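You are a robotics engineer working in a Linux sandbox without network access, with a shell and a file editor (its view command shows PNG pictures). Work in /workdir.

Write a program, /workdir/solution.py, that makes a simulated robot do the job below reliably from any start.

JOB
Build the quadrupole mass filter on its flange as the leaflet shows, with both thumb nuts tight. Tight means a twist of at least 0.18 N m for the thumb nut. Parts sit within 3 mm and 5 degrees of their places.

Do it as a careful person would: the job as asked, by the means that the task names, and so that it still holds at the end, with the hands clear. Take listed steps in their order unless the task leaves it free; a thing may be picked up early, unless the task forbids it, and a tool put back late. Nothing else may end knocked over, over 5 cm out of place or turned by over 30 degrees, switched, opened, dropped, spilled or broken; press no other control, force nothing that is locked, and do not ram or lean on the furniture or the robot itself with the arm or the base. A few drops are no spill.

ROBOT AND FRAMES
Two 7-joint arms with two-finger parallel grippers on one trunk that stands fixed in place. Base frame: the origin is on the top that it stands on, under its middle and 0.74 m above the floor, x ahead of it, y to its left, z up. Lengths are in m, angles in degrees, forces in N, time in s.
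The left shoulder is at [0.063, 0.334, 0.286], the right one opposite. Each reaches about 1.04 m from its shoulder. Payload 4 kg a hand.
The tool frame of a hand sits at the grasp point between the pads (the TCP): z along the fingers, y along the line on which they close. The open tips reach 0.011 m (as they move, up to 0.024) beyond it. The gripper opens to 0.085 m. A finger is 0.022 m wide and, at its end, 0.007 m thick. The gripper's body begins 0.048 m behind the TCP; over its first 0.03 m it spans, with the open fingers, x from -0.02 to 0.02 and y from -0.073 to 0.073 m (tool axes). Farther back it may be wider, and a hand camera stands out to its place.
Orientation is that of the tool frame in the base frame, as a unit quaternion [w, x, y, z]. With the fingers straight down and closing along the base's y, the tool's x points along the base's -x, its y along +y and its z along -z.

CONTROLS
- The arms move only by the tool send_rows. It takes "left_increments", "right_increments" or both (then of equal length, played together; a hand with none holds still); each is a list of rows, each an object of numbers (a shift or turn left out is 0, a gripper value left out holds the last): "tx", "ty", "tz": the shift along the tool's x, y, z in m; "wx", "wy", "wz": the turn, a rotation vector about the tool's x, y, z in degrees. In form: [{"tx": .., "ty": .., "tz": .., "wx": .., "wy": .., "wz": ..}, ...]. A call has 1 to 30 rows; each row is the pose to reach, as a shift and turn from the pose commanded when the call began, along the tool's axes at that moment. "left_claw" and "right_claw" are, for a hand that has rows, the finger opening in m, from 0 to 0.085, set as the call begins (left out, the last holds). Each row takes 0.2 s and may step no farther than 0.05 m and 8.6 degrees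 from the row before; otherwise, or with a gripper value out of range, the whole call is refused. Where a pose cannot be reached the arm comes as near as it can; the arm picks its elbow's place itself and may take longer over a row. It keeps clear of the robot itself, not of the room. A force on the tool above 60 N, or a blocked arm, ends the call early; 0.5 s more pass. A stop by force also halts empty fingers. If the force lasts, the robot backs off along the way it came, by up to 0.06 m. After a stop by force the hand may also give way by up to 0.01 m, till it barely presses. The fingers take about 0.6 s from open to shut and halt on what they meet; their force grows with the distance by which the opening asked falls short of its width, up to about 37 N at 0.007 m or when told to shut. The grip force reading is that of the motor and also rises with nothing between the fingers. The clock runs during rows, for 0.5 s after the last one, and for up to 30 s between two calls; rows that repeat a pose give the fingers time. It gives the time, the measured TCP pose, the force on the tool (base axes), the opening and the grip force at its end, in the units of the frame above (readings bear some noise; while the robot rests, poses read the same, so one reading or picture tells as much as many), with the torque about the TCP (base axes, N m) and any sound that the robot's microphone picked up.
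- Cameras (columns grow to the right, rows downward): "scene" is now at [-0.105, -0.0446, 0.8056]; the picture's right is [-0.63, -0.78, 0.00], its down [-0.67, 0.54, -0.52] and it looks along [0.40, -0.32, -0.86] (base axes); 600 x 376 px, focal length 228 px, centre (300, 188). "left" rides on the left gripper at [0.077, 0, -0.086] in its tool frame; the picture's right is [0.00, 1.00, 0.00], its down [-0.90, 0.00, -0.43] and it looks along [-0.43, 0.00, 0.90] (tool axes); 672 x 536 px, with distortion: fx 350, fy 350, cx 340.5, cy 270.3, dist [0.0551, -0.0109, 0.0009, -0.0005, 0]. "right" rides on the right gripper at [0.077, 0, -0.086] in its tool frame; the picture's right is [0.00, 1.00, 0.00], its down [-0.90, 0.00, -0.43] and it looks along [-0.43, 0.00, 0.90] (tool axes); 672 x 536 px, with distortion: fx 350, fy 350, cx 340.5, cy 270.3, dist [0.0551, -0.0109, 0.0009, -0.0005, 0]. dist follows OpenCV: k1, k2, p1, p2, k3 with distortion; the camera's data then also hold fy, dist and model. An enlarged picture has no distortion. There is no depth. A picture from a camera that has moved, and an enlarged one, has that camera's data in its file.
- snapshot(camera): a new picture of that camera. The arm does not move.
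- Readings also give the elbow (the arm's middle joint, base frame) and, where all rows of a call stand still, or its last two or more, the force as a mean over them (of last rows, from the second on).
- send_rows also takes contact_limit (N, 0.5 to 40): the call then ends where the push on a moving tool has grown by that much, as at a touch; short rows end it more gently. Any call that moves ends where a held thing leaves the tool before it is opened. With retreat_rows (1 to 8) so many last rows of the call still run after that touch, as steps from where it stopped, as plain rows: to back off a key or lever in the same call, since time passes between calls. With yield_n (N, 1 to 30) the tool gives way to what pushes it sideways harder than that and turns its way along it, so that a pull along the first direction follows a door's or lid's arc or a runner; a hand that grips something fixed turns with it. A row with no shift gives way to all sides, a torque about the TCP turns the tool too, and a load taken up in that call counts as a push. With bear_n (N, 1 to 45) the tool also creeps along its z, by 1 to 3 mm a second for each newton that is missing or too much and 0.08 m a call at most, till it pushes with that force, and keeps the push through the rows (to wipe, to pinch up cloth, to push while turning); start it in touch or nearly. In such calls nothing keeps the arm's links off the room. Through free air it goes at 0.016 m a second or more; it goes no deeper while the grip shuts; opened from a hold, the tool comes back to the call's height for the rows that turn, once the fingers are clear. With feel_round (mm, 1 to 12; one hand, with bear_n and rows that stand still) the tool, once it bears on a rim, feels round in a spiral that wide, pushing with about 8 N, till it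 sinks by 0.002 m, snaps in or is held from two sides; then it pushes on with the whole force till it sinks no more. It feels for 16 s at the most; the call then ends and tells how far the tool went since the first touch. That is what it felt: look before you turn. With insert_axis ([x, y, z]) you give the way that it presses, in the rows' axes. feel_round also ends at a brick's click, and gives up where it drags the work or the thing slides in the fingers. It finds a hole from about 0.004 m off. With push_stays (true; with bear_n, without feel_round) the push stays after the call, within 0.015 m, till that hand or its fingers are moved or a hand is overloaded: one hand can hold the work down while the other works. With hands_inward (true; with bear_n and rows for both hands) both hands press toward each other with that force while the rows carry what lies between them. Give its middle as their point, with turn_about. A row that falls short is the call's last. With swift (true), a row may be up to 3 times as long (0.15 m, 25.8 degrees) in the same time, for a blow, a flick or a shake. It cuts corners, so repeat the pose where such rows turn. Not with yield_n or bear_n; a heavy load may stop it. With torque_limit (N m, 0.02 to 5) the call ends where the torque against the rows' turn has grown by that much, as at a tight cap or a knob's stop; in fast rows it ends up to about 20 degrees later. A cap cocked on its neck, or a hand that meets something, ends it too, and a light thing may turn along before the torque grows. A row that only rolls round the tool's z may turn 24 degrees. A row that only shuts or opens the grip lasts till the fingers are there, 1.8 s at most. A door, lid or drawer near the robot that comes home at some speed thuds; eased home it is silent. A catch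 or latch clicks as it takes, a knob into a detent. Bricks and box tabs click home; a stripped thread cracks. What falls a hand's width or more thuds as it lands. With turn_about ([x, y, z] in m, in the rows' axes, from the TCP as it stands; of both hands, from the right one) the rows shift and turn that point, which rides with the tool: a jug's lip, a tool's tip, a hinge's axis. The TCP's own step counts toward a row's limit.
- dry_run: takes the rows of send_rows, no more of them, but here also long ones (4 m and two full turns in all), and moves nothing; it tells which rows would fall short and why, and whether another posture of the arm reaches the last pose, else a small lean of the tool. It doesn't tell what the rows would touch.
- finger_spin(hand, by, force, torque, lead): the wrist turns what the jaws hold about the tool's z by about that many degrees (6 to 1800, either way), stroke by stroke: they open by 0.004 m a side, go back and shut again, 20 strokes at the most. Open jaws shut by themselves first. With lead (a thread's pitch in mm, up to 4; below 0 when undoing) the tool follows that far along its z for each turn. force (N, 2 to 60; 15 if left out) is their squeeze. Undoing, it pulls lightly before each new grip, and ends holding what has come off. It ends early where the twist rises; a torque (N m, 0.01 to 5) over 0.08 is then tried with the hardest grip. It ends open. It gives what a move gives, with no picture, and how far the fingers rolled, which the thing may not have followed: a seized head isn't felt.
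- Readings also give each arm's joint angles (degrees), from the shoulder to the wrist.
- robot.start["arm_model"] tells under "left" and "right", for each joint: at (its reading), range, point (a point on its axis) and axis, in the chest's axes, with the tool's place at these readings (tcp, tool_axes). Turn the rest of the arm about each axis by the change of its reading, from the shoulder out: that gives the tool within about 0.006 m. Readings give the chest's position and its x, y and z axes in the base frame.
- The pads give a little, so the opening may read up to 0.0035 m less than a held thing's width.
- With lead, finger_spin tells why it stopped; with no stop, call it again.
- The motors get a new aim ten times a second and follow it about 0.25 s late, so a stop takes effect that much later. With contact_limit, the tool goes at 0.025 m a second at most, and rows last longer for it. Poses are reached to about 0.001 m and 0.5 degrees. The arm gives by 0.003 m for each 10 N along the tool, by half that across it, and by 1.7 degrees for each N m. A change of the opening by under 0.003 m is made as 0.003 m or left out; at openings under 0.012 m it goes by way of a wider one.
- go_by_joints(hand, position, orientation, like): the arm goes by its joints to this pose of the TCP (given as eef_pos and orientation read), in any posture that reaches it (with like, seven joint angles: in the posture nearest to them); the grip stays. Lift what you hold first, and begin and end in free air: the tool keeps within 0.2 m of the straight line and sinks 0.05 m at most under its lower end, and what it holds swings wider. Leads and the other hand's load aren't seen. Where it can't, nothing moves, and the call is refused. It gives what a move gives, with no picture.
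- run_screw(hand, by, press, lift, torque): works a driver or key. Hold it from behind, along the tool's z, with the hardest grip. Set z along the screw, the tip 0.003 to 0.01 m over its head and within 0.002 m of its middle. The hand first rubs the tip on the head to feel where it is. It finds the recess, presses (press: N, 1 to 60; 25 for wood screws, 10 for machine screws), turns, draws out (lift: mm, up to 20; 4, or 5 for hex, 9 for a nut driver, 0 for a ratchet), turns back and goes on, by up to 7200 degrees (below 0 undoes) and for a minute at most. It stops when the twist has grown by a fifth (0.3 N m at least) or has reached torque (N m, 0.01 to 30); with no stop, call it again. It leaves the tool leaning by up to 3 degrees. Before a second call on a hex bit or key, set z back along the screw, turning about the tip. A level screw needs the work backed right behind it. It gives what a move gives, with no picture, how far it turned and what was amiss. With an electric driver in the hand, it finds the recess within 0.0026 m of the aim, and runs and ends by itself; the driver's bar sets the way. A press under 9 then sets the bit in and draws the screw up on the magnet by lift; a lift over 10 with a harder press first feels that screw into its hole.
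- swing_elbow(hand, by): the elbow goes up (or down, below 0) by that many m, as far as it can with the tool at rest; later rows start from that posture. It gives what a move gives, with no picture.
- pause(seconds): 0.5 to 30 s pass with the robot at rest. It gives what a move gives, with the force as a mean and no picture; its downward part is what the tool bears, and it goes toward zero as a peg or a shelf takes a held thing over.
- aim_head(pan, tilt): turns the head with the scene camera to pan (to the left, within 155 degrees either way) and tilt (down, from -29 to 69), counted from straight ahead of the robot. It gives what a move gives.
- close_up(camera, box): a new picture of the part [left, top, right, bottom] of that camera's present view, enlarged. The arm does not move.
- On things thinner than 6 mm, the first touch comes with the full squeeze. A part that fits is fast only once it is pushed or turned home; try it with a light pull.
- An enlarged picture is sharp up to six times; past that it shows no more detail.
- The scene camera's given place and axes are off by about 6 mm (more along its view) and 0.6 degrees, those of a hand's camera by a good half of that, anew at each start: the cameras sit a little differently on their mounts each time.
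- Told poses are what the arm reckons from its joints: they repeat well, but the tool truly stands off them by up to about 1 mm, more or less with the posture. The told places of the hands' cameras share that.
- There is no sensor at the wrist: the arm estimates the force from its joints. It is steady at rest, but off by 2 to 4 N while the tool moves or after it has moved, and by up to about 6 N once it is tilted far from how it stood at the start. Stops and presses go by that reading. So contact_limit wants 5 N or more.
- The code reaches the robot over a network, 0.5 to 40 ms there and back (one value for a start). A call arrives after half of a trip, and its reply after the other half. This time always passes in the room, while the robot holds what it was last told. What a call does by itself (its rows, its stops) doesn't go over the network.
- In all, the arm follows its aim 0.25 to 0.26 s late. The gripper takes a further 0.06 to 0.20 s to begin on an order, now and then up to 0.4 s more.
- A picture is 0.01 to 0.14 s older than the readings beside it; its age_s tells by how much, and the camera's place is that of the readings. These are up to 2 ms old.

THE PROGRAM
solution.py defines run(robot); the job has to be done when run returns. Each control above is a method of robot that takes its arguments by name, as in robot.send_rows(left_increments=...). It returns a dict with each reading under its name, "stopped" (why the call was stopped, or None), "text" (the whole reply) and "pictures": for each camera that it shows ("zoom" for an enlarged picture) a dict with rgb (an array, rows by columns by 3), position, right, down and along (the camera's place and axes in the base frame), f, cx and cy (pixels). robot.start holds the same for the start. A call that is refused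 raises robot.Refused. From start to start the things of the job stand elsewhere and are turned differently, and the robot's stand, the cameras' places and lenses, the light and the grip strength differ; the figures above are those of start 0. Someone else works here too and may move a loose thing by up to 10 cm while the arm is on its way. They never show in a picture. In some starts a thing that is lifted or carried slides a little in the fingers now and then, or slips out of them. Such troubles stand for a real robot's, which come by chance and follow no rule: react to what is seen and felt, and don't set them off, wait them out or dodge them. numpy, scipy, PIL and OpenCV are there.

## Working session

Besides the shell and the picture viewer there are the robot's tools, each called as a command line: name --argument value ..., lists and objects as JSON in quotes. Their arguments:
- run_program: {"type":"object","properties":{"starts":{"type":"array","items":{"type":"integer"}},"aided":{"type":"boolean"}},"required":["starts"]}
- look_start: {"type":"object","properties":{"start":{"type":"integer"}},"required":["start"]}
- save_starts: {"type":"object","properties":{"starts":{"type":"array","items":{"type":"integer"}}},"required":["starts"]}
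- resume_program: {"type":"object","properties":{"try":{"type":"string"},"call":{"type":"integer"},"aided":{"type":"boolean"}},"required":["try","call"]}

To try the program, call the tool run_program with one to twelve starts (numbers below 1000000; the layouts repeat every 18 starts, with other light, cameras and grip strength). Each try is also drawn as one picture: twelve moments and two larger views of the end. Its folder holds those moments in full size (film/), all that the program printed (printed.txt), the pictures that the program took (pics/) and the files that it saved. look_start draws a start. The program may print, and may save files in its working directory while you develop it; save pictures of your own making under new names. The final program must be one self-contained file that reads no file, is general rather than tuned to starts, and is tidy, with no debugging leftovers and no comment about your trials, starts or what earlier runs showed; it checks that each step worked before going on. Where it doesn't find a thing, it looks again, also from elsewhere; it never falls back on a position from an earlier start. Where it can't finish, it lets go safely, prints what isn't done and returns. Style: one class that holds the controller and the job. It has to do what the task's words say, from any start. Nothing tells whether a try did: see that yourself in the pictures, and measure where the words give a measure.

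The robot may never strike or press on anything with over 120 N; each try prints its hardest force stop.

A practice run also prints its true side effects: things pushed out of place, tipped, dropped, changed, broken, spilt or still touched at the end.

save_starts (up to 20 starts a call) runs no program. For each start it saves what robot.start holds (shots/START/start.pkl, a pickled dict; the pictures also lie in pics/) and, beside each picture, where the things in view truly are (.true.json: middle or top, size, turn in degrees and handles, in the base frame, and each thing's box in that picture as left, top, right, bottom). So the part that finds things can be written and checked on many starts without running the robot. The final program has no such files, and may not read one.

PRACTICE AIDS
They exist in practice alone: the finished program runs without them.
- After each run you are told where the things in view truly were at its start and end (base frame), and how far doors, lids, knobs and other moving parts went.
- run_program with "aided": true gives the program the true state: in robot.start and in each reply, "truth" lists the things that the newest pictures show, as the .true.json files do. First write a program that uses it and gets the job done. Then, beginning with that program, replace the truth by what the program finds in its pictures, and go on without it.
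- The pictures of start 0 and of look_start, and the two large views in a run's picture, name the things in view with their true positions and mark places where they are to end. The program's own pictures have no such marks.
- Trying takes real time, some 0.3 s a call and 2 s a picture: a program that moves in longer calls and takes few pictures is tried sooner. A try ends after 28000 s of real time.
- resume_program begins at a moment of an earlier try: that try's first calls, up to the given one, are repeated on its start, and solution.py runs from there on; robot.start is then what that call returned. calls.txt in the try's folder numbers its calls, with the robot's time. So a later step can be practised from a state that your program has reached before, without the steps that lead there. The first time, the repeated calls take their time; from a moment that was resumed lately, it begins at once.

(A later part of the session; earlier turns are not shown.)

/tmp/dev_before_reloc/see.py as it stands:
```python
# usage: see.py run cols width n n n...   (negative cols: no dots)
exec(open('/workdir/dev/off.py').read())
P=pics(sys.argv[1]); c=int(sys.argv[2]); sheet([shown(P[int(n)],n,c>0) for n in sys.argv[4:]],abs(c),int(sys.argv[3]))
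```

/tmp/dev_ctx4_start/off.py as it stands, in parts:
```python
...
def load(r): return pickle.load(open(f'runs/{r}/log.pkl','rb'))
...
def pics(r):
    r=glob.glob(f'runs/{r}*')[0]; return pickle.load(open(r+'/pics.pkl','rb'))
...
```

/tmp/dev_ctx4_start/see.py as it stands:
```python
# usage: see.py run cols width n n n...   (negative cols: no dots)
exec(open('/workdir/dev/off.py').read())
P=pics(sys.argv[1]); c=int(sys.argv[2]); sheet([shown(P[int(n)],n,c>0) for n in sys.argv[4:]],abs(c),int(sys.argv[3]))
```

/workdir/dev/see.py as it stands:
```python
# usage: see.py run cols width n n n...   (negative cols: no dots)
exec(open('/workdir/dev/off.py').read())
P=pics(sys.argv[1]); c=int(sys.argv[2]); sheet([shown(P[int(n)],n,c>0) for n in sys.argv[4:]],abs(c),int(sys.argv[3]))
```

```bash
cd /workdir; grep -n "spacer\|exit lens\|nut\|wring\|spin" runs/024_start26/dev.txt | grep -v survey | cut -c1-420 | tail -32
```

```text
131: 461.8 #354 approach right spacer [ 614.6 -186.     8.1] y0.0 t0.1 lean 0 hold [0. 0. 4.] open 26 pic88 sup 0.89 ERR [-0.4  1.  -0.4] tt0 (0.8s)
136: 476.6 #367 enter spin -165 release 120.0 (0.6s)
140: 486.5 #377 inspect spacer [ 33.9   0.3 119.2] y-0.0 t0.0 pic94 sup 0.73 ERR [-0.4 -0.2 -0.1] tt0 (0.3s)
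141: 486.5 #377 install DONE spacer (3.8s)
143: 504.7 #390 approach left exit lens [  39.7 -148.2   15.9] y-0.8 t0.2 lean 0 hold [ 0.  0. -4.] open 52 pic97 sup 0.79 ERR [-0.3 -0.2 -0.6] tt0 (0.4s)
156: 525.8 #412 enter spin 180 release 135.0 (0.5s)
159: 533.7 #419 inspect exit lens [  1.5  -0.3 133.2] y-0.4 t0.7 pic102 sup 0.49 0.31 0.20 0.39 0.42 0.27 ERR [ 0.6  0.1 -2.2] tt0 (1.0s)
160: 533.7 #419 install DONE exit lens (4.2s)
162: 546.2 #427 approach right nut [ 690.2 -241.4    7.3] y-0.0 t0.1 lean 0 hold [0. 0. 5.] open 37 pic104 sup 0.76 ERR [-0.8  0.6 -1.2] tt0 (0.3s)
167: 561.1 #440 enter spin -150 release 140.3 (0.5s)
171: 567.7 #447 inspect nut [-34.4   0.5 141.8] y-0.0 t0.0 pic109 sup 0.68 0.76 ERR [-0.9  1.1 -0.5] tt0 (0.4s)
172: 574.5 #451 spin None [0.3461, -0.1899, 0.1683] [-0.15, 0.28, 0.27]
173: 626.3 #452 spin None [0.3461, -0.1898, 0.1661] [-0.38, 0.19, 0.07]
174: 686.5 #453 spin the twist at the wrist rose to the torque asked for [0.3462, -0.1897, 0.1646] [-0.14, 0.2, 0.11]
175: 756.0 #454 run_down DONE nut (0.1s)
177: 757.5 #458 inspect nut [-33.9  -0.1 137.3] y0.0 t0.1 pic111 sup 0.79 ERR [-0.8  0.8  1. ] tt0 (0.3s)
178: 757.5 #458 install DONE nut (3.5s)
180: 763.1 #464 approach right nut [ 573.8 -239.4    8.1] y0.0 t0.2 lean 0 hold [0. 0. 5.] open 37 pic113 sup 0.79 ERR [-0.2  0.6 -0.4] tt0 (0.2s)
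185: 777.3 #477 enter spin -165 release 140.3 (0.5s)
189: 783.2 #484 inspect nut [ 34.2   0.4 142.1] y-0.0 t0.0 pic118 sup 0.48 0.73 ERR [-0.6  1.  -0.1] tt0 (0.4s)
190: 789.8 #488 spin None [0.4137, -0.1894, 0.1693] [-0.25, 0.08, 0.09]
191: 840.1 #489 spin None [0.4141, -0.1896, 0.1668] [-0.24, 0.34, 0.0]
192: 900.2 #490 spin the twist at the wrist rose to the torque asked for [0.4145, -0.1898, 0.1667] [-0.45, 0.33, 0.01]
193: 940.0 #491 run_down DONE nut (0.1s)
195: 941.6 #495 inspect nut [ 34.2   0.3 137.8] y0.0 t0.0 pic120 sup 0.76 ERR [-0.2  1.1 -0.4] tt0 (0.3s)
196: 941.6 #495 install DONE nut (3.1s)
198: 942.8 #499 inspect nut [-34.1   0.1 136.8] y-0.0 t0.0 pic122 sup 0.91 ERR [-0.4  0.8  0.5] tt0 (0.3s)
199: 967.6 #521 wring True 0.06/25.1 0.08/25.1 0.16/25.1 0.39/25.1 0.29/25.1 0.29/25.1 0.26/25.1 0.16/25.1 0.06/24.3 0.23/23.9 0.44/24.3 0.32/24.3 0.28/24.3 0.36/24.3 0.30/24.3 0.18/24.3 0.26/24.7 (0.1s)
200: 967.6 #521 tighten DONE nut (0.3s)
202: 969.9 #525 inspect nut [ 34.2  -0.2 138.8] y-0.0 t0.0 pic124 sup 0.61 0.79 ERR [-0.4  0.5  0.5] tt0 (0.4s)
203: 988.7 #541 wring True 0.08/25.1 0.09/25.1 0.28/25.1 0.14/25.1 0.05/24.7 -0.01/24.3 0.25/24.3 0.37/24.3 0.41/24.3 0.18/24.7 0.22/25.1 (0.1s)
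204: 988.7 #541 tighten DONE nut (0.4s)
```

```bash
cd /workdir && grep -n "" runs/024_start20/dev.txt | awk -F: '$1>0' | sed -n '/install DONE spacer/,$p' | tail -n +8 | grep -v "in_reach" | cut -c1-260 | head -90
```

```text
144: 498.7 #387 enter spin -165 release 120.0 (0.5s)
145: 502.0 #389 play MISS right stopped in row 6 (right hand): the force on the to off [-0.   0.   4.9] F [-1.6, -1.6, 3.4] J [24.8, 20.3, 4.6, 111.4, -2.4, 48.4, -3.5] (0.0s)
146: 506.6 #392 check_grip pic96 sup 0.70 0.72 0.72 in flange [ 34.1   0.6 129.2] y-165.1 t0.1 ERR [ 0.5  0.3 -0.3] tt0 (0.2s)
147: 508.2 #393 let_go at 120.2 F [0.0, 1.0, 3.0]
148: 513.4 #398 measure_flange True [ 380.2 -190.     0. ] y-0.0 t0.0 pic97 sup 0.78 (0.1s)
149: 513.4 #399 inspect spacer [ 34.   -0.5 118.7] y0.0 t0.0 pic98 sup 0.14 0.08 0.08 0.04 0.03 0.05 ERR [ 0.2 -0.6 -0.7] tt0 (1.1s)
150: 513.4 #399 install DONE spacer (4.4s)
151: 518.3 #402 survey pic99 at [ 123.5 -200.1   30. ] boards ['p', 'l']: exit [  62 -151   19] t2 s0.86 TRUE [  62 -151   20] t0 (1.4s)
152: 529.5 #408 approach left exit lens [  62.  -150.9   16.1] y2.0 t0.2 lean 0 hold [ 0.  0. -4.] open 52 pic100 sup 0.78 ERR [-0.   0.1 -0.4] tt0 (0.2s)
153: 534.1 #411 take w 39.9 (0.0s)
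154: 542.4 #415 RAISE in play RuntimeError('the exit lens slipped out of the fingers')
155: 547.5 #419 survey pic101 at [419.7 -70.4  30. ] boards ['p', 'l']: exit [407 -92   1] t6 s0.80 TRUE [407 -93   4] t0 (2.9s)
156: 562.0 #425 approach left exit lens [407.4 -92.3  -0.2] y153.2 t0.0 lean 0 hold [33.   0.   0.7] open 52 pic103 sup 0.78 0.74 0.80 0.69 ERR [ 0.4  0.7 -0.7] tt0 (6.5s)
157: 567.1 #428 play MISS left  off [ 0.8 -1.6  3.9] F [-2.1, -1.2, 6.8] J [37.7, 50.3, -24.1, 90.6, 26.6, 44.7, -46.1] (0.0s)
158: 568.8 #429 RAISE in take RuntimeError('the fingers did not shut on the exit lens')
159: 571.3 #430 play MISS left  off [-0.3  1.5 -3.8] F [-1.4, 1.0, -1.1] J [35.0, 36.6, -29.1, 80.8, 18.4, 67.0, -39.4] (0.0s)
160: 573.4 #433 survey pic104 at [419.7 -70.4  30. ] boards ['p', 'l']: exit [408 -92   0] t173 s0.83 TRUE [408 -93   4] t0 (3.2s)
161: 578.8 #436 survey pic105 at [ 123.3 -187.5   30. ] boards ['p', 'l']:  TRUE [408 -93   4] t0 (1.0s)
162: 578.8 #436 RAISE in approach RuntimeError('there is no way to take the exit lens')
163: 589.7 #441 survey pic106 at [408.3 -92.6  30. ] boards ['p', 'l']: exit [408 -92   0] t2 s0.81 TRUE [408 -93   4] t0 (3.4s)
164: 595.3 #444 survey pic107 at [ 123.2 -186.5   30. ] boards ['p', 'l']:  TRUE [408 -93   4] t0 (1.1s)
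165: 595.3 #444 RAISE in approach RuntimeError('there is no way to take the exit lens')
172: 612.5 #459 survey pic108 at [408.4 -92.4  30. ] boards ['p', 'l']: exit [407 -92   0] t5 s0.80 TRUE [408 -93   4] t0 (3.0s)
173: 617.6 #462 survey pic109 at [ 123.2 -186.6   30. ] boards ['p', 'l']:  TRUE [408 -93   4] t0 (1.1s)
174: 620.8 #465 survey pic110 at [ 380. -150.   30.] boards ['p', 'l']: exit [408 -92   0] t4 s0.77 TRUE [408 -93   4] t0 (2.6s)
175: 634.5 #469 approach DETOUR right exit lens [408.1 -93.1  -0.4] y152.1 t0.0 lean 0 hold [33.   0.   0.7] open 52 pic111 sup 0.76 0.74 0.78 0.67 ERR [ 0.1 -0.1 -0.9] tt0 (4.3s)
176: 639.1 #472 play MISS right  off [0.7 0.8 4.1] F [-1.7, -0.6, 9.1] J [36.3, 37.3, -0.9, 117.8, -2.4, 21.3, -62.7] (0.0s)
177: 640.7 #473 RAISE in take RuntimeError('the fingers did not shut on the exit lens')
178: 643.2 #474 play MISS right  off [-0.4 -0.3 -4.1] F [-1.2, -0.5, -1.3] J [37.0, 18.0, 0.0, 107.1, -1.9, 51.4, -63.7] (0.0s)
179: 645.9 #477 survey pic112 at [408.1 -92.9  30. ] boards ['p', 'l']: exit [417 -81   1] t0 s0.70 TRUE [417 -81   4] t0 (1.8s)
180: 649.6 #480 survey pic113 at [ 123.  -187.2   30. ] boards ['p', 'l']:  TRUE [417 -81   4] t0 (1.1s)
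181: 652.9 #483 survey pic114 at [ 380. -150.   30.] boards ['p', 'l']: exit [417 -81   1] t5 s0.72 TRUE [417 -81   4] t0 (2.5s)
182: 666.2 #489 approach right exit lens [417.6 -81.8  -0.2] y144.6 t0.0 lean 0 hold [33.   0.   0.7] open 44 pic116 sup 0.78 0.76 0.77 0.71 ERR [ 0.6 -0.8 -0.7] tt0 (6.0s)
183: 673.0 #493 RAISE in take RuntimeError('the fingers did not shut on the exit lens')
184: 675.9 #497 survey pic117 at [417.9 -81.3  30. ] boards ['p', 'l']: exit [423 -75   1] t0 s0.70 TRUE [423 -76   4] t0 (1.8s)
185: 682.1 #500 survey pic118 at [ 123.5 -187.6   30. ] boards ['p', 'l']:  TRUE [423 -76   4] t0 (1.1s)
186: 685.2 #503 survey pic119 at [ 380. -150.   30.] boards ['p', 'l']: exit [422 -76   1] t0 s0.75 TRUE [423 -76   4] t0 (2.5s)
187: 689.2 #506 survey pic120 at [380.  20.  30.] boards ['p', 'l']: exit [423 -76   1] t0 s0.61 TRUE [423 -76   4] t0 (2.5s)
188: 689.2 #506 RAISE in approach RuntimeError('there is no way to take the exit lens')
189: 698.4 #510 survey pic121 at [423.5 -76.   30. ] boards ['p', 'l']: exit [423 -74   1] t0 s0.70 TRUE [423 -76   4] t0 (2.1s)
190: 702.6 #513 survey pic122 at [ 123.5 -188.1   30. ] boards ['p', 'l']:  TRUE [423 -76   4] t0 (1.1s)
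191: 705.8 #516 survey pic123 at [ 380. -150.   30.] boards ['p', 'l']: exit [423 -75   1] t0 s0.73 TRUE [423 -76   4] t0 (2.8s)
192: 710.3 #519 survey pic124 at [380.  20.  30.] boards ['p', 'l']: exit [423 -75   1] t0 s0.64 TRUE [423 -76   4] t0 (2.4s)
193: 710.3 #519 RAISE in approach RuntimeError('there is no way to take the exit lens')
200: 722.0 #530 survey pic125 at [423.5 -75.1  30. ] boards ['p', 'l']: exit [423 -75   1] t0 s0.69 TRUE [423 -76   4] t0 (2.5s)
201: 726.5 #533 survey pic126 at [ 123.  -187.1   30. ] boards ['p', 'l']:  TRUE [423 -76   4] t0 (1.1s)
202: 729.5 #536 survey pic127 at [ 380. -150.   30.] boards ['p', 'l']: exit [422 -75   1] t0 s0.74 TRUE [423 -76   4] t0 (2.3s)
203: 733.5 #539 survey pic128 at [380.  20.  30.] boards ['p', 'l']: exit [423 -75   1] t0 s0.56 TRUE [423 -76   4] t0 (2.0s)
204: 738.2 #542 survey pic129 at [ 540. -150.   30.] boards ['p', 'l']: exit [422 -75   1] t0 s0.81 TRUE [423 -76   4] t0 (2.7s)
205: 738.2 #542 RAISE in approach RuntimeError('there is no way to take the exit lens')
215: 752.3 #558 survey pic130 at [422.9 -75.5  30. ] boards ['p', 'l']: exit [423 -74   1] t0 s0.70 TRUE [423 -76   4] t0 (2.2s)
216: 756.7 #561 survey pic131 at [ 123.5 -188.2   30. ] boards ['p', 'l']:  TRUE [423 -76   4] t0 (1.2s)
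217: 759.9 #564 survey pic132 at [ 380. -150.   30.] boards ['p', 'l']: exit [422 -74   1] t0 s0.63 TRUE [423 -76   4] t0 (2.8s)
218: 764.2 #567 survey pic133 at [380.  20.  30.] boards ['p', 'l']: exit [422 -75   1] t0 s0.63 TRUE [423 -76   4] t0 (2.2s)
219: 768.1 #570 survey pic134 at [ 540. -150.   30.] boards ['p', 'l']:  TRUE [423 -76   4] t0 (1.2s)
220: 770.8 #573 survey pic135 at [540.  20.  30.] boards ['p', 'l']:  TRUE [423 -76   4] t0 (1.3s)
221: 774.7 #576 survey pic136 at [ 220. -150.   30.] boards ['p', 'l']:  TRUE [423 -76   4] t0 (1.1s)
222: 777.3 #579 survey pic137 at [220.  20.  30.] boards ['p', 'l']:  TRUE [423 -76   4] t0 (1.2s)
223: 780.8 #582 survey pic138 at [ 380. -320.   30.] boards ['p', 'l']:  TRUE [423 -76   4] t0 (1.4s)
224: 793.5 #589 survey pic139 at [ 540. -320.   30.] boards ['p', 'l']:  TRUE [423 -76   4] t0 (1.2s)
225: 796.5 #592 survey pic140 at [ 700. -150.   30.] boards ['p', 'l']:  TRUE [423 -76   4] t0 (1.2s)
226: 799.4 #595 survey pic141 at [700.  20.  30.] boards ['p', 'l']:  TRUE [423 -76   4] t0 (1.1s)
227: 803.6 #598 survey pic142 at [ 220. -320.   30.] boards ['p', 'l']:  TRUE [423 -76   4] t0 (1.1s)
228: 807.3 #601 survey pic143 at [ 700. -320.   30.] boards ['p', 'l']:  TRUE [423 -76   4] t0 (1.1s)
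229: 812.1 #604 survey pic144 at [  60. -150.   30.] boards ['p', 'l']:  TRUE [423 -76   4] t0 (1.3s)
230: 814.7 #607 survey pic145 at [60. 20. 30.] boards ['p', 'l']:  TRUE [423 -76   4] t0 (1.1s)
237: 817.8 #616 survey pic146 at [  60. -320.   30.] boards ['p', 'l']:  TRUE [423 -76   4] t0 (1.4s)
238: 823.4 #619 survey pic147 at [ 860. -150.   30.] boards ['p', 'l']:  TRUE [423 -76   4] t0 (0.9s)
239: 826.0 #622 survey pic148 at [860.  20.  30.] boards ['p', 'l']:  TRUE [423 -76   4] t0 (0.8s)
240: 828.9 #625 survey pic149 at [ 860. -320.   30.] boards ['p', 'l']:  TRUE [423 -76   4] t0 (0.9s)
241: 828.9 #625 RAISE in locate RuntimeError('no exit lens is to be seen')
242: 834.3 #629 survey pic150 at [422.9 -75.5  30. ] boards ['p', 'l']: exit [423 -75   1] t0 s0.71 TRUE [423 -76   4] t0 (2.2s)
243: 838.4 #632 survey pic151 at [ 123.1 -187.5   30. ] boards ['p', 'l']:  TRUE [423 -76   4] t0 (1.0s)
244: 841.6 #635 survey pic152 at [ 380. -150.   30.] boards ['p', 'l']: exit [423 -76   1] t0 s0.74 TRUE [423 -76   4] t0 (2.3s)
245: 845.4 #638 survey pic153 at [380.  20.  30.] boards ['p', 'l']: exit [423 -75   1] t0 s0.66 TRUE [423 -76   4] t0 (1.5s)
246: 848.7 #641 survey pic154 at [ 540. -150.   30.] boards ['p', 'l']: exit [423 -74   1] t0 s0.82 TRUE [423 -76   4] t0 (2.7s)
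247: 852.9 #644 survey pic155 at [540.  20.  30.] boards ['p', 'l']:  TRUE [423 -76   4] t0 (0.9s)
248: 852.9 #644 RAISE in approach RuntimeError('there is no way to take the exit lens')
249: 859.2 #648 survey pic156 at [423.1 -74.9  30. ] boards ['p', 'l']: exit [423 -75   1] t0 s0.71 TRUE [423 -76   4] t0 (2.3s)
251: 865.8 #651 play MISS right  off [8.7 1.2 0.9] F [-0.5, 1.7, 2.7] J [106.0, -27.7, -8.7, 135.7, 9.9, 71.6, -110.3] (0.0s)
252: 865.8 #651 RAISE in travel RuntimeError('the right arm was held up on its way')
253: 870.2 #655 survey pic157 at [423.1 -74.9  30. ] boards ['p', 'l']: exit [423 -75   1] t0 s0.72 TRUE [423 -76   4] t0 (2.7s)
257: 874.9 #661 survey pic158 at [ 123.1 -187.3   30. ] boards ['p', 'l']:  TRUE [423 -76   4] t0 (1.1s)
258: 878.1 #664 survey pic159 at [ 380. -150.   30.] boards ['p', 'l']: exit [423 -76   1] t0 s0.75 TRUE [423 -76   4] t0 (2.9s)
259: 882.5 #667 survey pic160 at [380.  20.  30.] boards ['p', 'l']: exit [423 -75   1] t0 s0.65 TRUE [423 -76   4] t0 (2.6s)
260: 887.0 #670 survey pic161 at [ 540. -150.   30.] boards ['p', 'l']: exit [423 -75   1] t0 s0.78 TRUE [423 -76   4] t0 (1.8s)
261: 890.3 #673 survey pic162 at [540.  20.  30.] boards ['p', 'l']: exit [423 -75   1] t0 s0.62 TRUE [423 -76   4] t0 (1.4s)
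262: 894.0 #676 survey pic163 at [ 220. -150.   30.] boards ['p', 'l']:  TRUE [423 -76   4] t0 (1.1s)
263: 894.0 #676 RAISE in approach RuntimeError('there is no way to take the exit lens')
270: 906.7 #687 survey pic164 at [423.3 -75.5  30. ] boards ['p', 'l']: exit [423 -75   1] t0 s0.71 TRUE [423 -76   4] t0 (2.3s)
```

```bash
cd /workdir && ls runs/024_start26 runs/024_start26/film; python3 - <<'E'
import pickle,numpy as np
P=pickle.load(open('runs/024_start26/pics.pkl','rb'))
for i in (98,102,104,111,118,120,122,124):
    print(i,[(t['name'][:6],np.round(t['centre'],4).tolist(),t.get('tilt')) for t in P[i]['truth'] if t['name'] in('exit lens','thumb nut','short spacer','pink pole collar') and t['centre'][2]>.1])
print(P[124]['truth'][0])
E
python3 dev/see.py 024_start26 3 1500 102 120 124
```

```text
runs/024_start26:
calls.txt
dev.txt
film
film.png
pics
pics.pkl
printed.txt
solution.py

runs/024_start26/film:
00_0s.png
01_36s.png
02_63s.png
03_103s.png
04_151s.png
05_191s.png
06_265s.png
07_331s.png
08_455s.png
09_687s.png
10_840s.png
11_992s.png
98 [('pink p', [0.38, -0.19, 0.113], 0), ('exit l', [0.341, -0.069, 0.184], 0), ('short ', [0.414, -0.189, 0.127], 0), ('short ', [0.346, -0.19, 0.127], 0)]
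102 [('pink p', [0.38, -0.19, 0.113], 0), ('exit l', [0.381, -0.191, 0.139], 0), ('short ', [0.414, -0.189, 0.127], 0), ('short ', [0.346, -0.19, 0.127], 0)]
104 [('pink p', [0.38, -0.19, 0.113], 0), ('exit l', [0.381, -0.191, 0.139], 0), ('short ', [0.414, -0.189, 0.127], 0), ('short ', [0.346, -0.19, 0.127], 0)]
111 [('pink p', [0.38, -0.19, 0.113], 0), ('exit l', [0.38, -0.19, 0.138], 1), ('short ', [0.413, -0.189, 0.127], 0), ('short ', [0.345, -0.19, 0.126], 0), ('thumb ', [0.346, -0.19, 0.144], 0)]
118 [('pink p', [0.38, -0.19, 0.113], 0), ('exit l', [0.38, -0.19, 0.138], 1), ('short ', [0.413, -0.189, 0.127], 0), ('short ', [0.345, -0.19, 0.126], 0), ('thumb ', [0.414, -0.19, 0.15], 0), ('thumb ', [0.346, -0.19, 0.144], 0)]
120 [('pink p', [0.38, -0.19, 0.113], 0), ('exit l', [0.38, -0.19, 0.138], 1), ('short ', [0.413, -0.19, 0.127], 0), ('short ', [0.345, -0.19, 0.126], 1), ('thumb ', [0.414, -0.19, 0.146], 0), ('thumb ', [0.346, -0.19, 0.144], 0)]
122 [('pink p', [0.38, -0.19, 0.113], 0), ('exit l', [0.38, -0.19, 0.138], 1), ('short ', [0.413, -0.19, 0.127], 0), ('short ', [0.345, -0.19, 0.126], 1), ('thumb ', [0.414, -0.19, 0.146], 0), ('thumb ', [0.346, -0.19, 0.144], 0)]
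124 [('pink p', [0.38, -0.19, 0.113], 0), ('exit l', [0.38, -0.191, 0.138], 1), ('short ', [0.413, -0.19, 0.127], 0), ('short ', [0.345, -0.19, 0.126], 1), ('thumb ', [0.414, -0.19, 0.146], 0), ('thumb ', [0.346, -0.19, 0.144], 0)]
{'name': 'entrance lens', 'centre': [0.379, -0.19, 0.025], 'size': [0.092, 0.04, 0.003], 'yaw': 0.0, 'tilt': 0, 'foot_top_z': [0.024, 0.027]}
```

View /workdir/view/a.png

```text
read_image /workdir/view/a.png failed: ret.returncode=1, ret.stderr=b'convert: the picture is 4500x1200 pixels; each side may be at most 4096\n'
```

```bash
cd /workdir && cat dev/see.py; python3 dev/see.py 024_start26 3 600 102 120 124
```

```text
# usage: see.py run cols width n n n...   (negative cols: no dots)
exec(open('/workdir/dev/off.py').read())
P=pics(sys.argv[1]); c=int(sys.argv[2]); sheet([shown(P[int(n)],n,c>0) for n in sys.argv[4:]],abs(c),int(sys.argv[3]))
```

View /workdir/view/a.png

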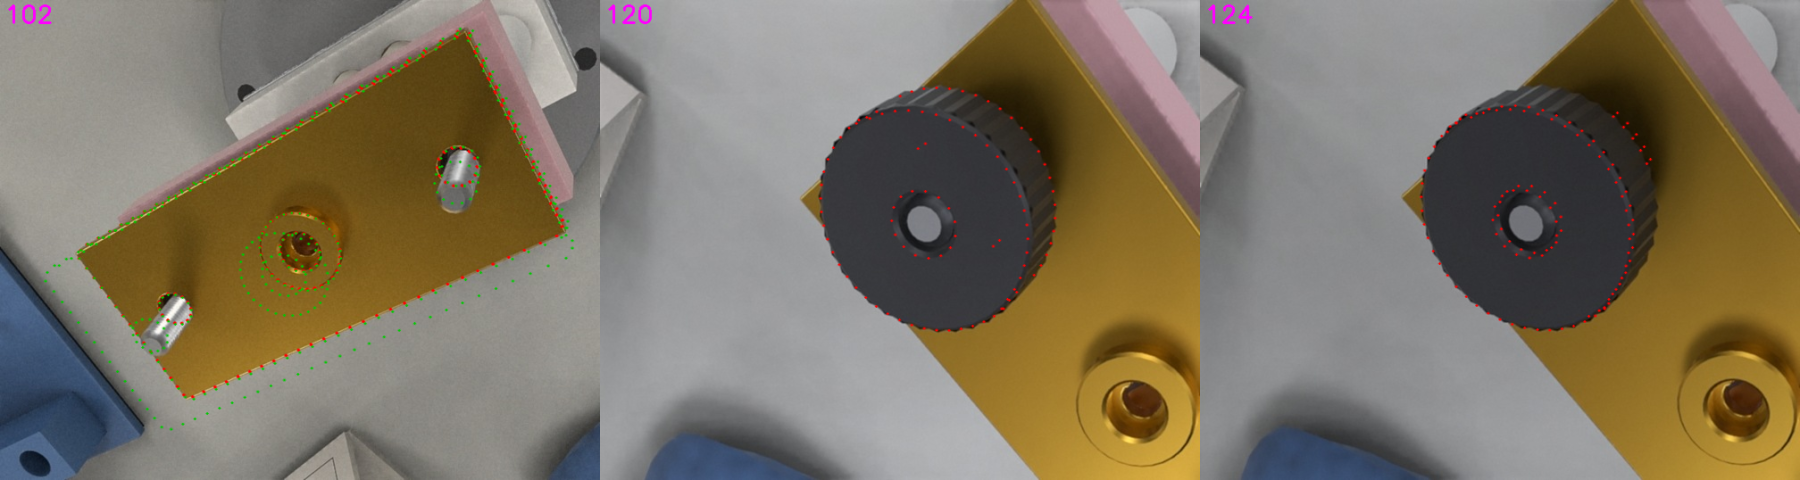

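```bash
cd /workdir && python3 dev/see.py 024_start20 3 600 101 103 111 116 117 121; grep -h "approach.*lens.* 0\.7\]\|approach.*lens.* 3\. *\]" -A2 runs/02[0-4]*/dev.txt | cut -c1-200 | head -40
```

```text
  73.5 #55 approach left entrance lens [  48.7 -235.4   15.8] y0.2 t0.4 lean 36 hold [33.  0.  3.] open 52 pic11 sup 0.95 ERR [-0.4 -0.4 -0.7] tt0 (1.2s)
  78.1 #58 take w 40.0 (0.0s)
  82.8 #62 measure_flange True [ 379.4 -190.2    0.2] y0.0 t0.0 pic12 sup 0.80 (0.2s)
--
 108.8 #76 approach left entrance lens [ 287.9 -128.1   -0.6] y11.1 t0.3 lean 0 hold [0.  0.  0.7] open 52 pic20 sup 0.83 ERR [-0.1 -0.1 -1.1] tt0 (1.4s)
 113.4 #79 take w 40.0 (0.0s)
 117.2 #83 measure_flange True [ 380.7 -189.6    0.2] y0.0 t0.0 pic21 sup 0.86 (0.2s)
--
  77.4 #54 approach left entrance lens [  45.6 -227.7   15.6] y176.3 t0.3 lean 36 hold [33.  0.  3.] open 52 pic11 sup 0.96 ERR [-0.4 -0.7 -0.9] tt0 (1.2s)
  81.9 #57 take w 40.0 (0.0s)
  86.6 #61 measure_flange True [ 380. -190.    0.] y0.0 t0.0 pic12 sup 0.84 (0.1s)
--
  76.3 #57 approach left entrance lens [  44.9 -215.6   15.8] y-1.6 t0.3 lean 24 hold [33.   0.   0.7] open 52 pic11 sup 0.96 ERR [ 0.9  0.4 -0.7] tt0 (1.5s)
  80.8 #60 take w 40.0 (0.0s)
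  85.6 #64 measure_flange True [ 380.4 -189.3    0.1] y0.0 t0.0 pic12 sup 0.90 (0.2s)
--
  72.9 #54 approach left entrance lens [  53.2 -209.9   16.1] y172.8 t0.4 lean 12 hold [0.  0.  0.7] open 52 pic11 sup 0.91 ERR [ 0.2  0.  -0.4] tt0 (1.2s)
  77.3 #57 take w 40.1 (0.0s)
  82.0 #61 measure_flange True [ 380.  -189.3    0.1] y0.2 t0.0 pic12 sup 0.85 (0.1s)
--
  76.4 #57 approach left entrance lens [  49.5 -215.4   15.3] y172.2 t0.3 lean 24 hold [33.   0.   0.7] open 52 pic11 sup 0.95 ERR [ 0.5  1.6 -1.2] tt0 (1.4s)
  81.3 #60 take w 40.0 (0.0s)
  86.0 #64 measure_flange True [ 381.  -189.9    0.1] y-0.0 t0.1 pic12 sup 0.89 (0.2s)
--
  77.1 #54 approach left entrance lens [  49.8 -228.1   16.3] y0.1 t0.4 lean 36 hold [33.  0.  3.] open 52 pic11 sup 0.96 ERR [-0.2 -0.1 -0.2] tt0 (1.1s)
  81.7 #57 take w 40.0 (0.0s)
  86.3 #61 measure_flange True [ 379.4 -190.     0.4] y0.1 t0.1 pic12 sup 0.82 (0.1s)
--
  77.6 #60 approach left entrance lens [  65.2 -226.7   16.1] y2.0 t0.4 lean 36 hold [33.  0.  3.] open 52 pic11 sup 0.96 ERR [ 0.2  0.3 -0.4] tt0 (1.5s)
  81.7 #63 take w 40.0 (0.0s)
  86.2 #67 measure_flange True [ 380.6 -189.3    0. ] y0.0 t0.0 pic12 sup 0.82 (0.1s)
--
  78.1 #56 approach left entrance lens [  56.1 -231.    16. ] y-1.6 t0.4 lean 36 hold [33.  0.  3.] open 52 pic12 sup 0.96 ERR [ 0.1 -0.  -0.5] tt0 (1.3s)
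  82.7 #59 take w 40.0 (0.0s)
  87.2 #63 measure_flange True [ 380.  -190.6    0.3] y0.0 t0.0 pic13 sup 0.81 (0.2s)
--
  78.8 #54 approach left entrance lens [  47.5 -224.9   15.9] y1.7 t0.3 lean 36 hold [33.  0.  3.] open 52 pic11 sup 0.95 ERR [ 0.5  0.1 -0.6] tt0 (1.5s)
  83.0 #57 take w 40.0 (0.0s)
  87.7 #61 measure_flange True [ 380.8 -189.5    0.1] y0.1 t0.0 pic12 sup 0.81 (0.2s)
--
```

View /workdir/view/a.png

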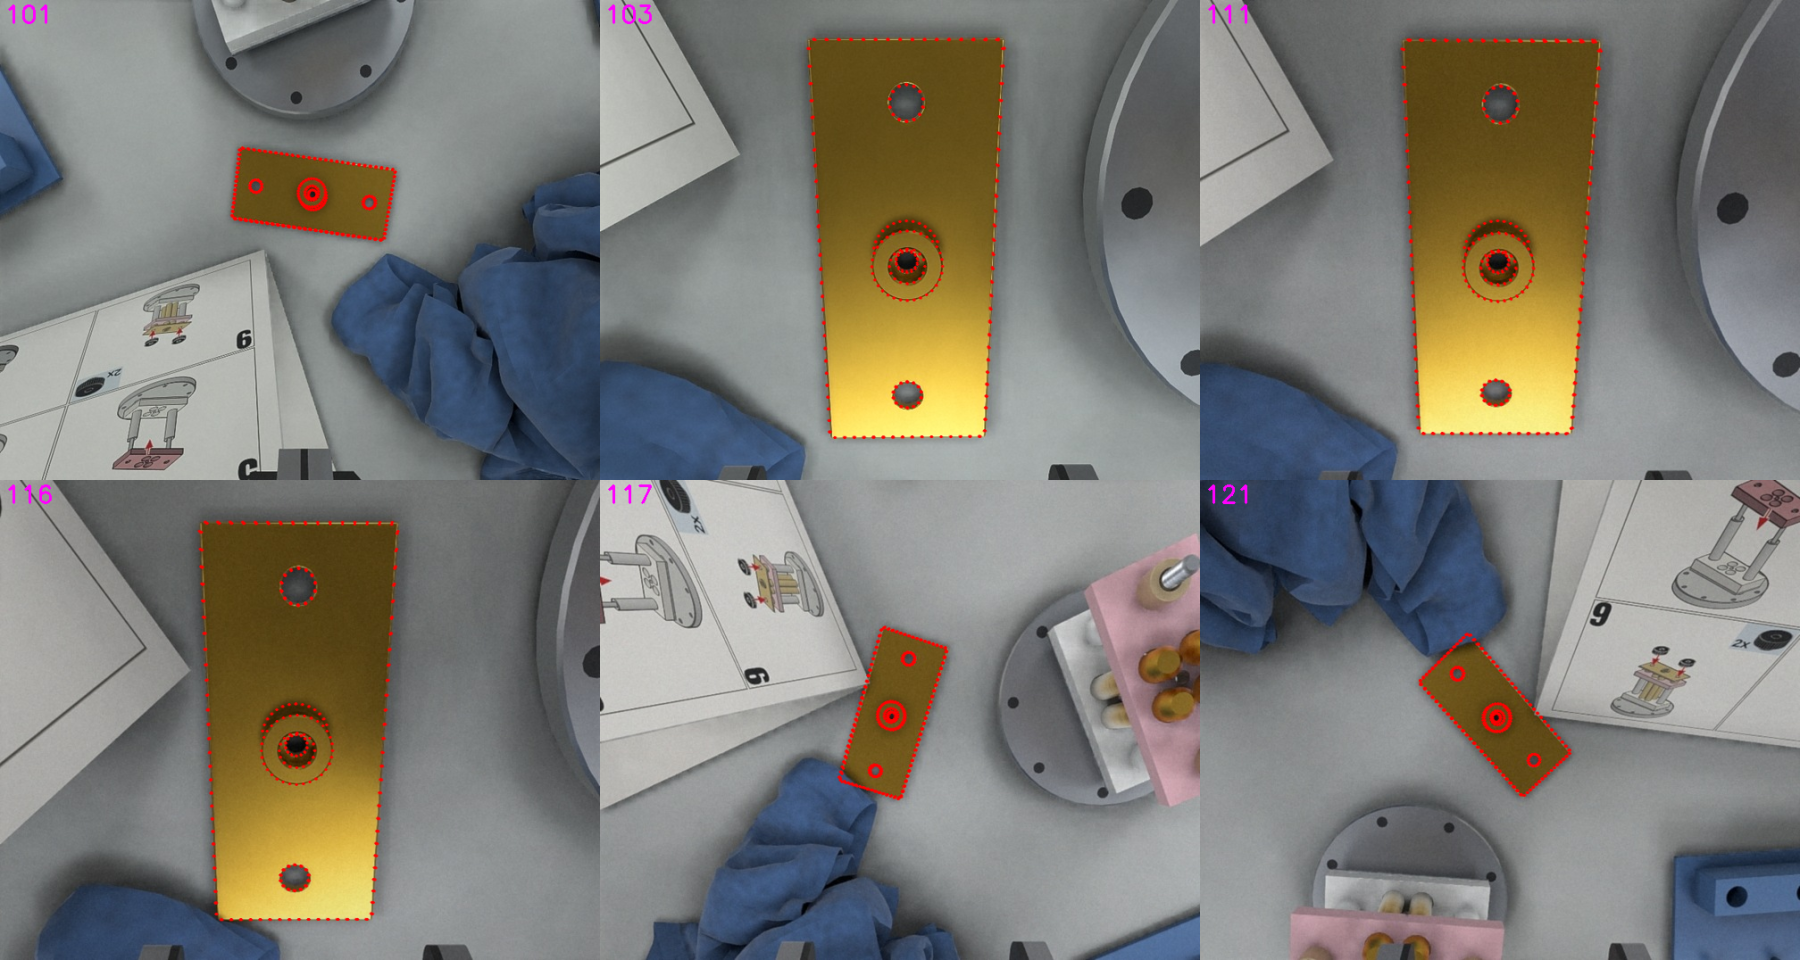

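```bash
cd /workdir && grep -v "in_reach" runs/024_start28/dev.txt | grep -v ":  TRUE" | cut -c1-230 | sed -n 5,75p
```

```text
  74.6 #51 survey pic11 at [ 110.1 -189.1   30. ] boards ['p', 'l']: entr [  46 -228   17] t2 s0.84 TRUE [  46 -227   18] t0 (3.4s)
  86.1 #60 approach left entrance lens [  45.7 -227.6   15.8] y176.4 t0.4 lean 36 hold [33.  0.  3.] open 52 pic12 sup 0.92 ERR [-0.3 -0.6 -0.7] tt0 (1.7s)
  90.7 #63 take w 40.0 (0.0s)
  95.2 #67 measure_flange True [ 380.4 -190.1    0. ] y0.1 t0.0 pic13 sup 0.80 (0.2s)
  96.7 #70 check_grip pic14 sup 0.74 0.66 in flange [  0.1   0.1 162.1] y-179.9 t0.2 ERR [ 0.6 -0.1 -0.4] tt0 (0.2s)
 100.3 #73 check_grip pic15 sup 0.63 0.66 0.66 in flange [ -0.    0.3 145.4] y-179.4 t1.0 ERR [ 0.4  0.2 -1.1] tt0 (0.3s)
 100.3 #73 enter spin 180 release 35.0 (0.5s)
 101.9 #75 SOUND ['heard: thud']
 103.0 #75 RAISE in play RuntimeError('the entrance lens slipped out of the fingers')
 110.2 #80 measure_flange False [ 380.4 -190.1    0. ] y0.1 t0.0 pic17 sup 0.13 0.14 0.10 0.10 0.13 0.14 (0.8s)
 114.9 #84 measure_flange False [ 380.4 -190.1    0. ] y0.1 t0.0 pic19 sup 0.15 0.16 0.17 0.29 0.15 0.16 (0.6s)
 117.0 #88 measure_flange False [ 380.4 -190.1    0. ] y0.1 t0.0 pic21 sup 0.19 0.17 0.15 0.21 0.18 0.17 (1.1s)
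 117.0 #88 inspect entrance lens None pic21 sup 0.19 0.17 0.15 0.21 0.18 0.17  (2.6s)
 126.4 #93 play MISS left stopped in row 7 (left hand): the held thing left  off [-0.9 -1.2  1.2] F [0.1, 0.8, 0.8] J [28.0, 43.3, -80.2, 91.0, 39.5, 69.7, 34.7] (0.0s)
 126.4 #93 RAISE in travel RuntimeError('the left arm was held up on its way')
 129.7 #98 measure_flange False [ 380.4 -190.1    0. ] y0.1 t0.0 pic24 sup 0.17 0.17 0.15 0.17 0.16 0.16 (1.1s)
 133.9 #102 measure_flange False [ 380.4 -190.1    0. ] y0.1 t0.0 pic26 sup  (0.3s)
 135.5 #106 measure_flange False [ 380.4 -190.1    0. ] y0.1 t0.0 pic28 sup  (0.4s)
 135.5 #106 inspect entrance lens None pic28 sup   (1.8s)
 272.4 #185 RAISE in locate RuntimeError('no entrance lens is to be seen')
 280.6 #191 measure_flange False [ 380.4 -190.1    0. ] y0.1 t0.0 pic50 sup 0.18 0.18 0.19 0.18 0.18 0.17 (1.3s)
 284.9 #195 measure_flange False [ 380.4 -190.1    0. ] y0.1 t0.0 pic52 sup 0.20 0.22 0.22 0.22 0.19 0.22 (1.2s)
 287.4 #199 measure_flange False [ 380.4 -190.1    0. ] y0.1 t0.0 pic54 sup  (0.3s)
 287.4 #199 inspect entrance lens None pic54 sup   (2.9s)
 385.9 #265 survey pic71 at [60. 20. 30.] boards ['p', 'l']: entr [57 32 14] t23 s0.56 TRUE [ 112 -127   47] t26 (3.4s)
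 404.1 #377 RAISE in approach RuntimeError('the entrance lens is not where it was seen')
 408.0 #382 measure_flange False [ 380.4 -190.1    0. ] y0.1 t0.0 pic74 sup  (0.3s)
 411.4 #386 measure_flange False [ 380.4 -190.1    0. ] y0.1 t0.0 pic76 sup  (0.3s)
 413.1 #390 measure_flange False [ 380.4 -190.1    0. ] y0.1 t0.0 pic78 sup  (0.3s)
 413.1 #390 inspect entrance lens None pic78 sup   (1.0s)
 484.4 #447 survey pic89 at [ 380. -320.   30.] boards ['p', 'l']: entr [ 509 -425   15] t6 s0.61 TRUE [ 112 -127   47] t26 (1.8s)
 490.2 #450 RAISE in approach RuntimeError('the entrance lens is not where it was seen')
 493.9 #455 measure_flange False [ 380.4 -190.1    0. ] y0.1 t0.0 pic92 sup 0.23 0.21 0.21 0.18 0.23 0.22 (1.1s)
 497.9 #459 measure_flange False [ 380.4 -190.1    0. ] y0.1 t0.0 pic94 sup 0.18 0.20 0.21 0.21 0.19 0.22 (1.0s)
 500.2 #463 measure_flange False [ 380.4 -190.1    0. ] y0.1 t0.0 pic96 sup  (0.3s)
 500.2 #463 inspect entrance lens None pic96 sup   (2.4s)
 548.5 #496 survey pic107 at [ 220. -150.   30.] boards ['p', 'l']: entr [ 103 -122   21] t15 s0.56 TRUE [ 112 -127   47] t26 (3.2s)
 555.5 #498 play MISS right stopped in row 14 (right hand): the force on the t off [ 12.  -19.2  33.7] F [1.3, -1.5, 5.4] J [51.2, 15.8, -35.4, 135.5, 20.3, 42.8, 17.6] (0.0s)
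 555.5 #498 RAISE in travel RuntimeError('the right arm was held up on its way')
 562.4 #504 measure_flange False [ 380.4 -190.1    0. ] y0.1 t0.0 pic109 sup 0.23 0.19 0.17 0.16 0.23 0.19 (0.9s)
 566.3 #508 measure_flange False [ 380.4 -190.1    0. ] y0.1 t0.0 pic111 sup  (0.3s)
 567.9 #512 measure_flange False [ 380.4 -190.1    0. ] y0.1 t0.0 pic113 sup 0.16 0.14 0.11 0.15 0.16 0.14 (1.0s)
 567.9 #512 inspect entrance lens None pic113 sup 0.16 0.14 0.11 0.15 0.16 0.14  (2.3s)
 670.9 #586 RAISE in locate RuntimeError('no entrance lens is to be seen')
 677.5 #591 measure_flange False [ 380.4 -190.1    0. ] y0.1 t0.0 pic135 sup 0.20 0.22 0.21 0.24 0.21 0.22 (1.2s)
 681.6 #595 measure_flange False [ 380.4 -190.1    0. ] y0.1 t0.0 pic137 sup 0.24 0.21 0.23 0.23 0.23 0.20 (1.0s)
 683.9 #599 measure_flange False [ 380.4 -190.1    0. ] y0.1 t0.0 pic139 sup 0.15 0.14 0.13 0.12 0.14 0.14 (0.9s)
 683.9 #599 inspect entrance lens None pic139 sup 0.15 0.14 0.13 0.12 0.14 0.14  (3.1s)
 698.8 #611 survey pic142 at [  60. -150.   30.] boards ['p', 'l']: entr [ 166 -235   25] t3 s0.71 TRUE [ 112 -126   47] t26 (3.5s)
 790.3 #677 RAISE in locate RuntimeError('no entrance lens is to be seen')
 797.7 #682 measure_flange False [ 380.4 -190.1    0. ] y0.1 t0.0 pic161 sup 0.23 0.18 0.18 0.18 0.23 0.20 (1.1s)
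 801.7 #686 measure_flange False [ 380.4 -190.1    0. ] y0.1 t0.0 pic163 sup 0.22 0.24 0.23 0.24 0.20 0.23 (1.1s)
 804.2 #690 measure_flange False [ 380.4 -190.1    0. ] y0.1 t0.0 pic165 sup 0.14 0.13 0.12 0.13 0.14 0.13 (1.0s)
 804.2 #690 inspect entrance lens None pic165 sup 0.14 0.13 0.12 0.13 0.14 0.13  (3.2s)
 807.9 #693 survey pic166 at [ 103.5 -123.3   30. ] boards ['p', 'l']: entr [ 165 -237   19] t7 s0.63 TRUE [ 112 -126   47] t26 (3.2s)
 833.0 #720 survey pic172 at [  60. -320.   30.] boards ['p', 'l']: entr [ 168 -235   22] t6 s0.63 TRUE [ 112 -126   47] t26 (2.7s)
 849.8 #730 approach left entrance lens [ 165.4 -235.7   29.2] y176.4 t0.0 lean 0 hold [ 0.  0. -4.] open 52 pic174 sup 0.86 0.86 ERR [  53.4 -109.7  -16.3] tt26 (1.0s)
 853.9 #733 take w 40.0 (0.0s)
 858.0 #738 measure_flange False [ 380.4 -190.1    0. ] y0.1 t0.0 pic176 sup  (0.3s)
 859.4 #742 measure_flange False [ 380.4 -190.1    0. ] y0.1 t0.0 pic178 sup  (0.3s)
 860.7 #746 measure_flange False [ 380.4 -190.1    0. ] y0.1 t0.0 pic180 sup  (0.3s)
 860.7 #746 RAISE in carry_to_flange RuntimeError('the entrance lens cannot be brought to the flange')
 873.3 #750 play MISS left stopped in row 8 (left hand): the force on the too off [-0.7 -0.5 11.4] F [-0.1, 0.9, 1.2] J [90.9, 84.7, 92.3, 46.1, -87.7, 95.1, 15.8] (0.0s)
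 873.3 #750 let_go at 13.5 F [-0.1, 0.9, 1.2]
 875.8 #752 set_down {'entrance lens': array([ 289.8, -310.6,   14.9])} (0.1s)
 879.7 #757 measure_flange False [ 380.4 -190.1    0. ] y0.1 t0.0 pic182 sup 0.17 0.17 0.18 0.18 0.17 0.17 (1.1s)
 886.6 #761 measure_flange False [ 380.4 -190.1    0. ] y0.1 t0.0 pic184 sup 0.09 0.10 0.09 0.09 0.09 0.09 (1.0s)
 889.1 #765 measure_flange False [ 380.4 -190.1    0. ] y0.1 t0.0 pic186 sup 0.12 0.12 0.14 0.12 0.12 0.12 (1.0s)
 889.1 #765 inspect entrance lens None pic186 sup 0.12 0.12 0.14 0.12 0.12 0.12  (3.2s)
 925.7 #787 survey pic192 at [ 380. -150.   30.] boards ['p', 'l']: entr [ 287 -310   15] t14 s0.55 TRUE [ 112 -126   47] t26 (2.6s)
 925.7 #787 RAISE in approach RuntimeError('there is no way to take the entrance lens')
```

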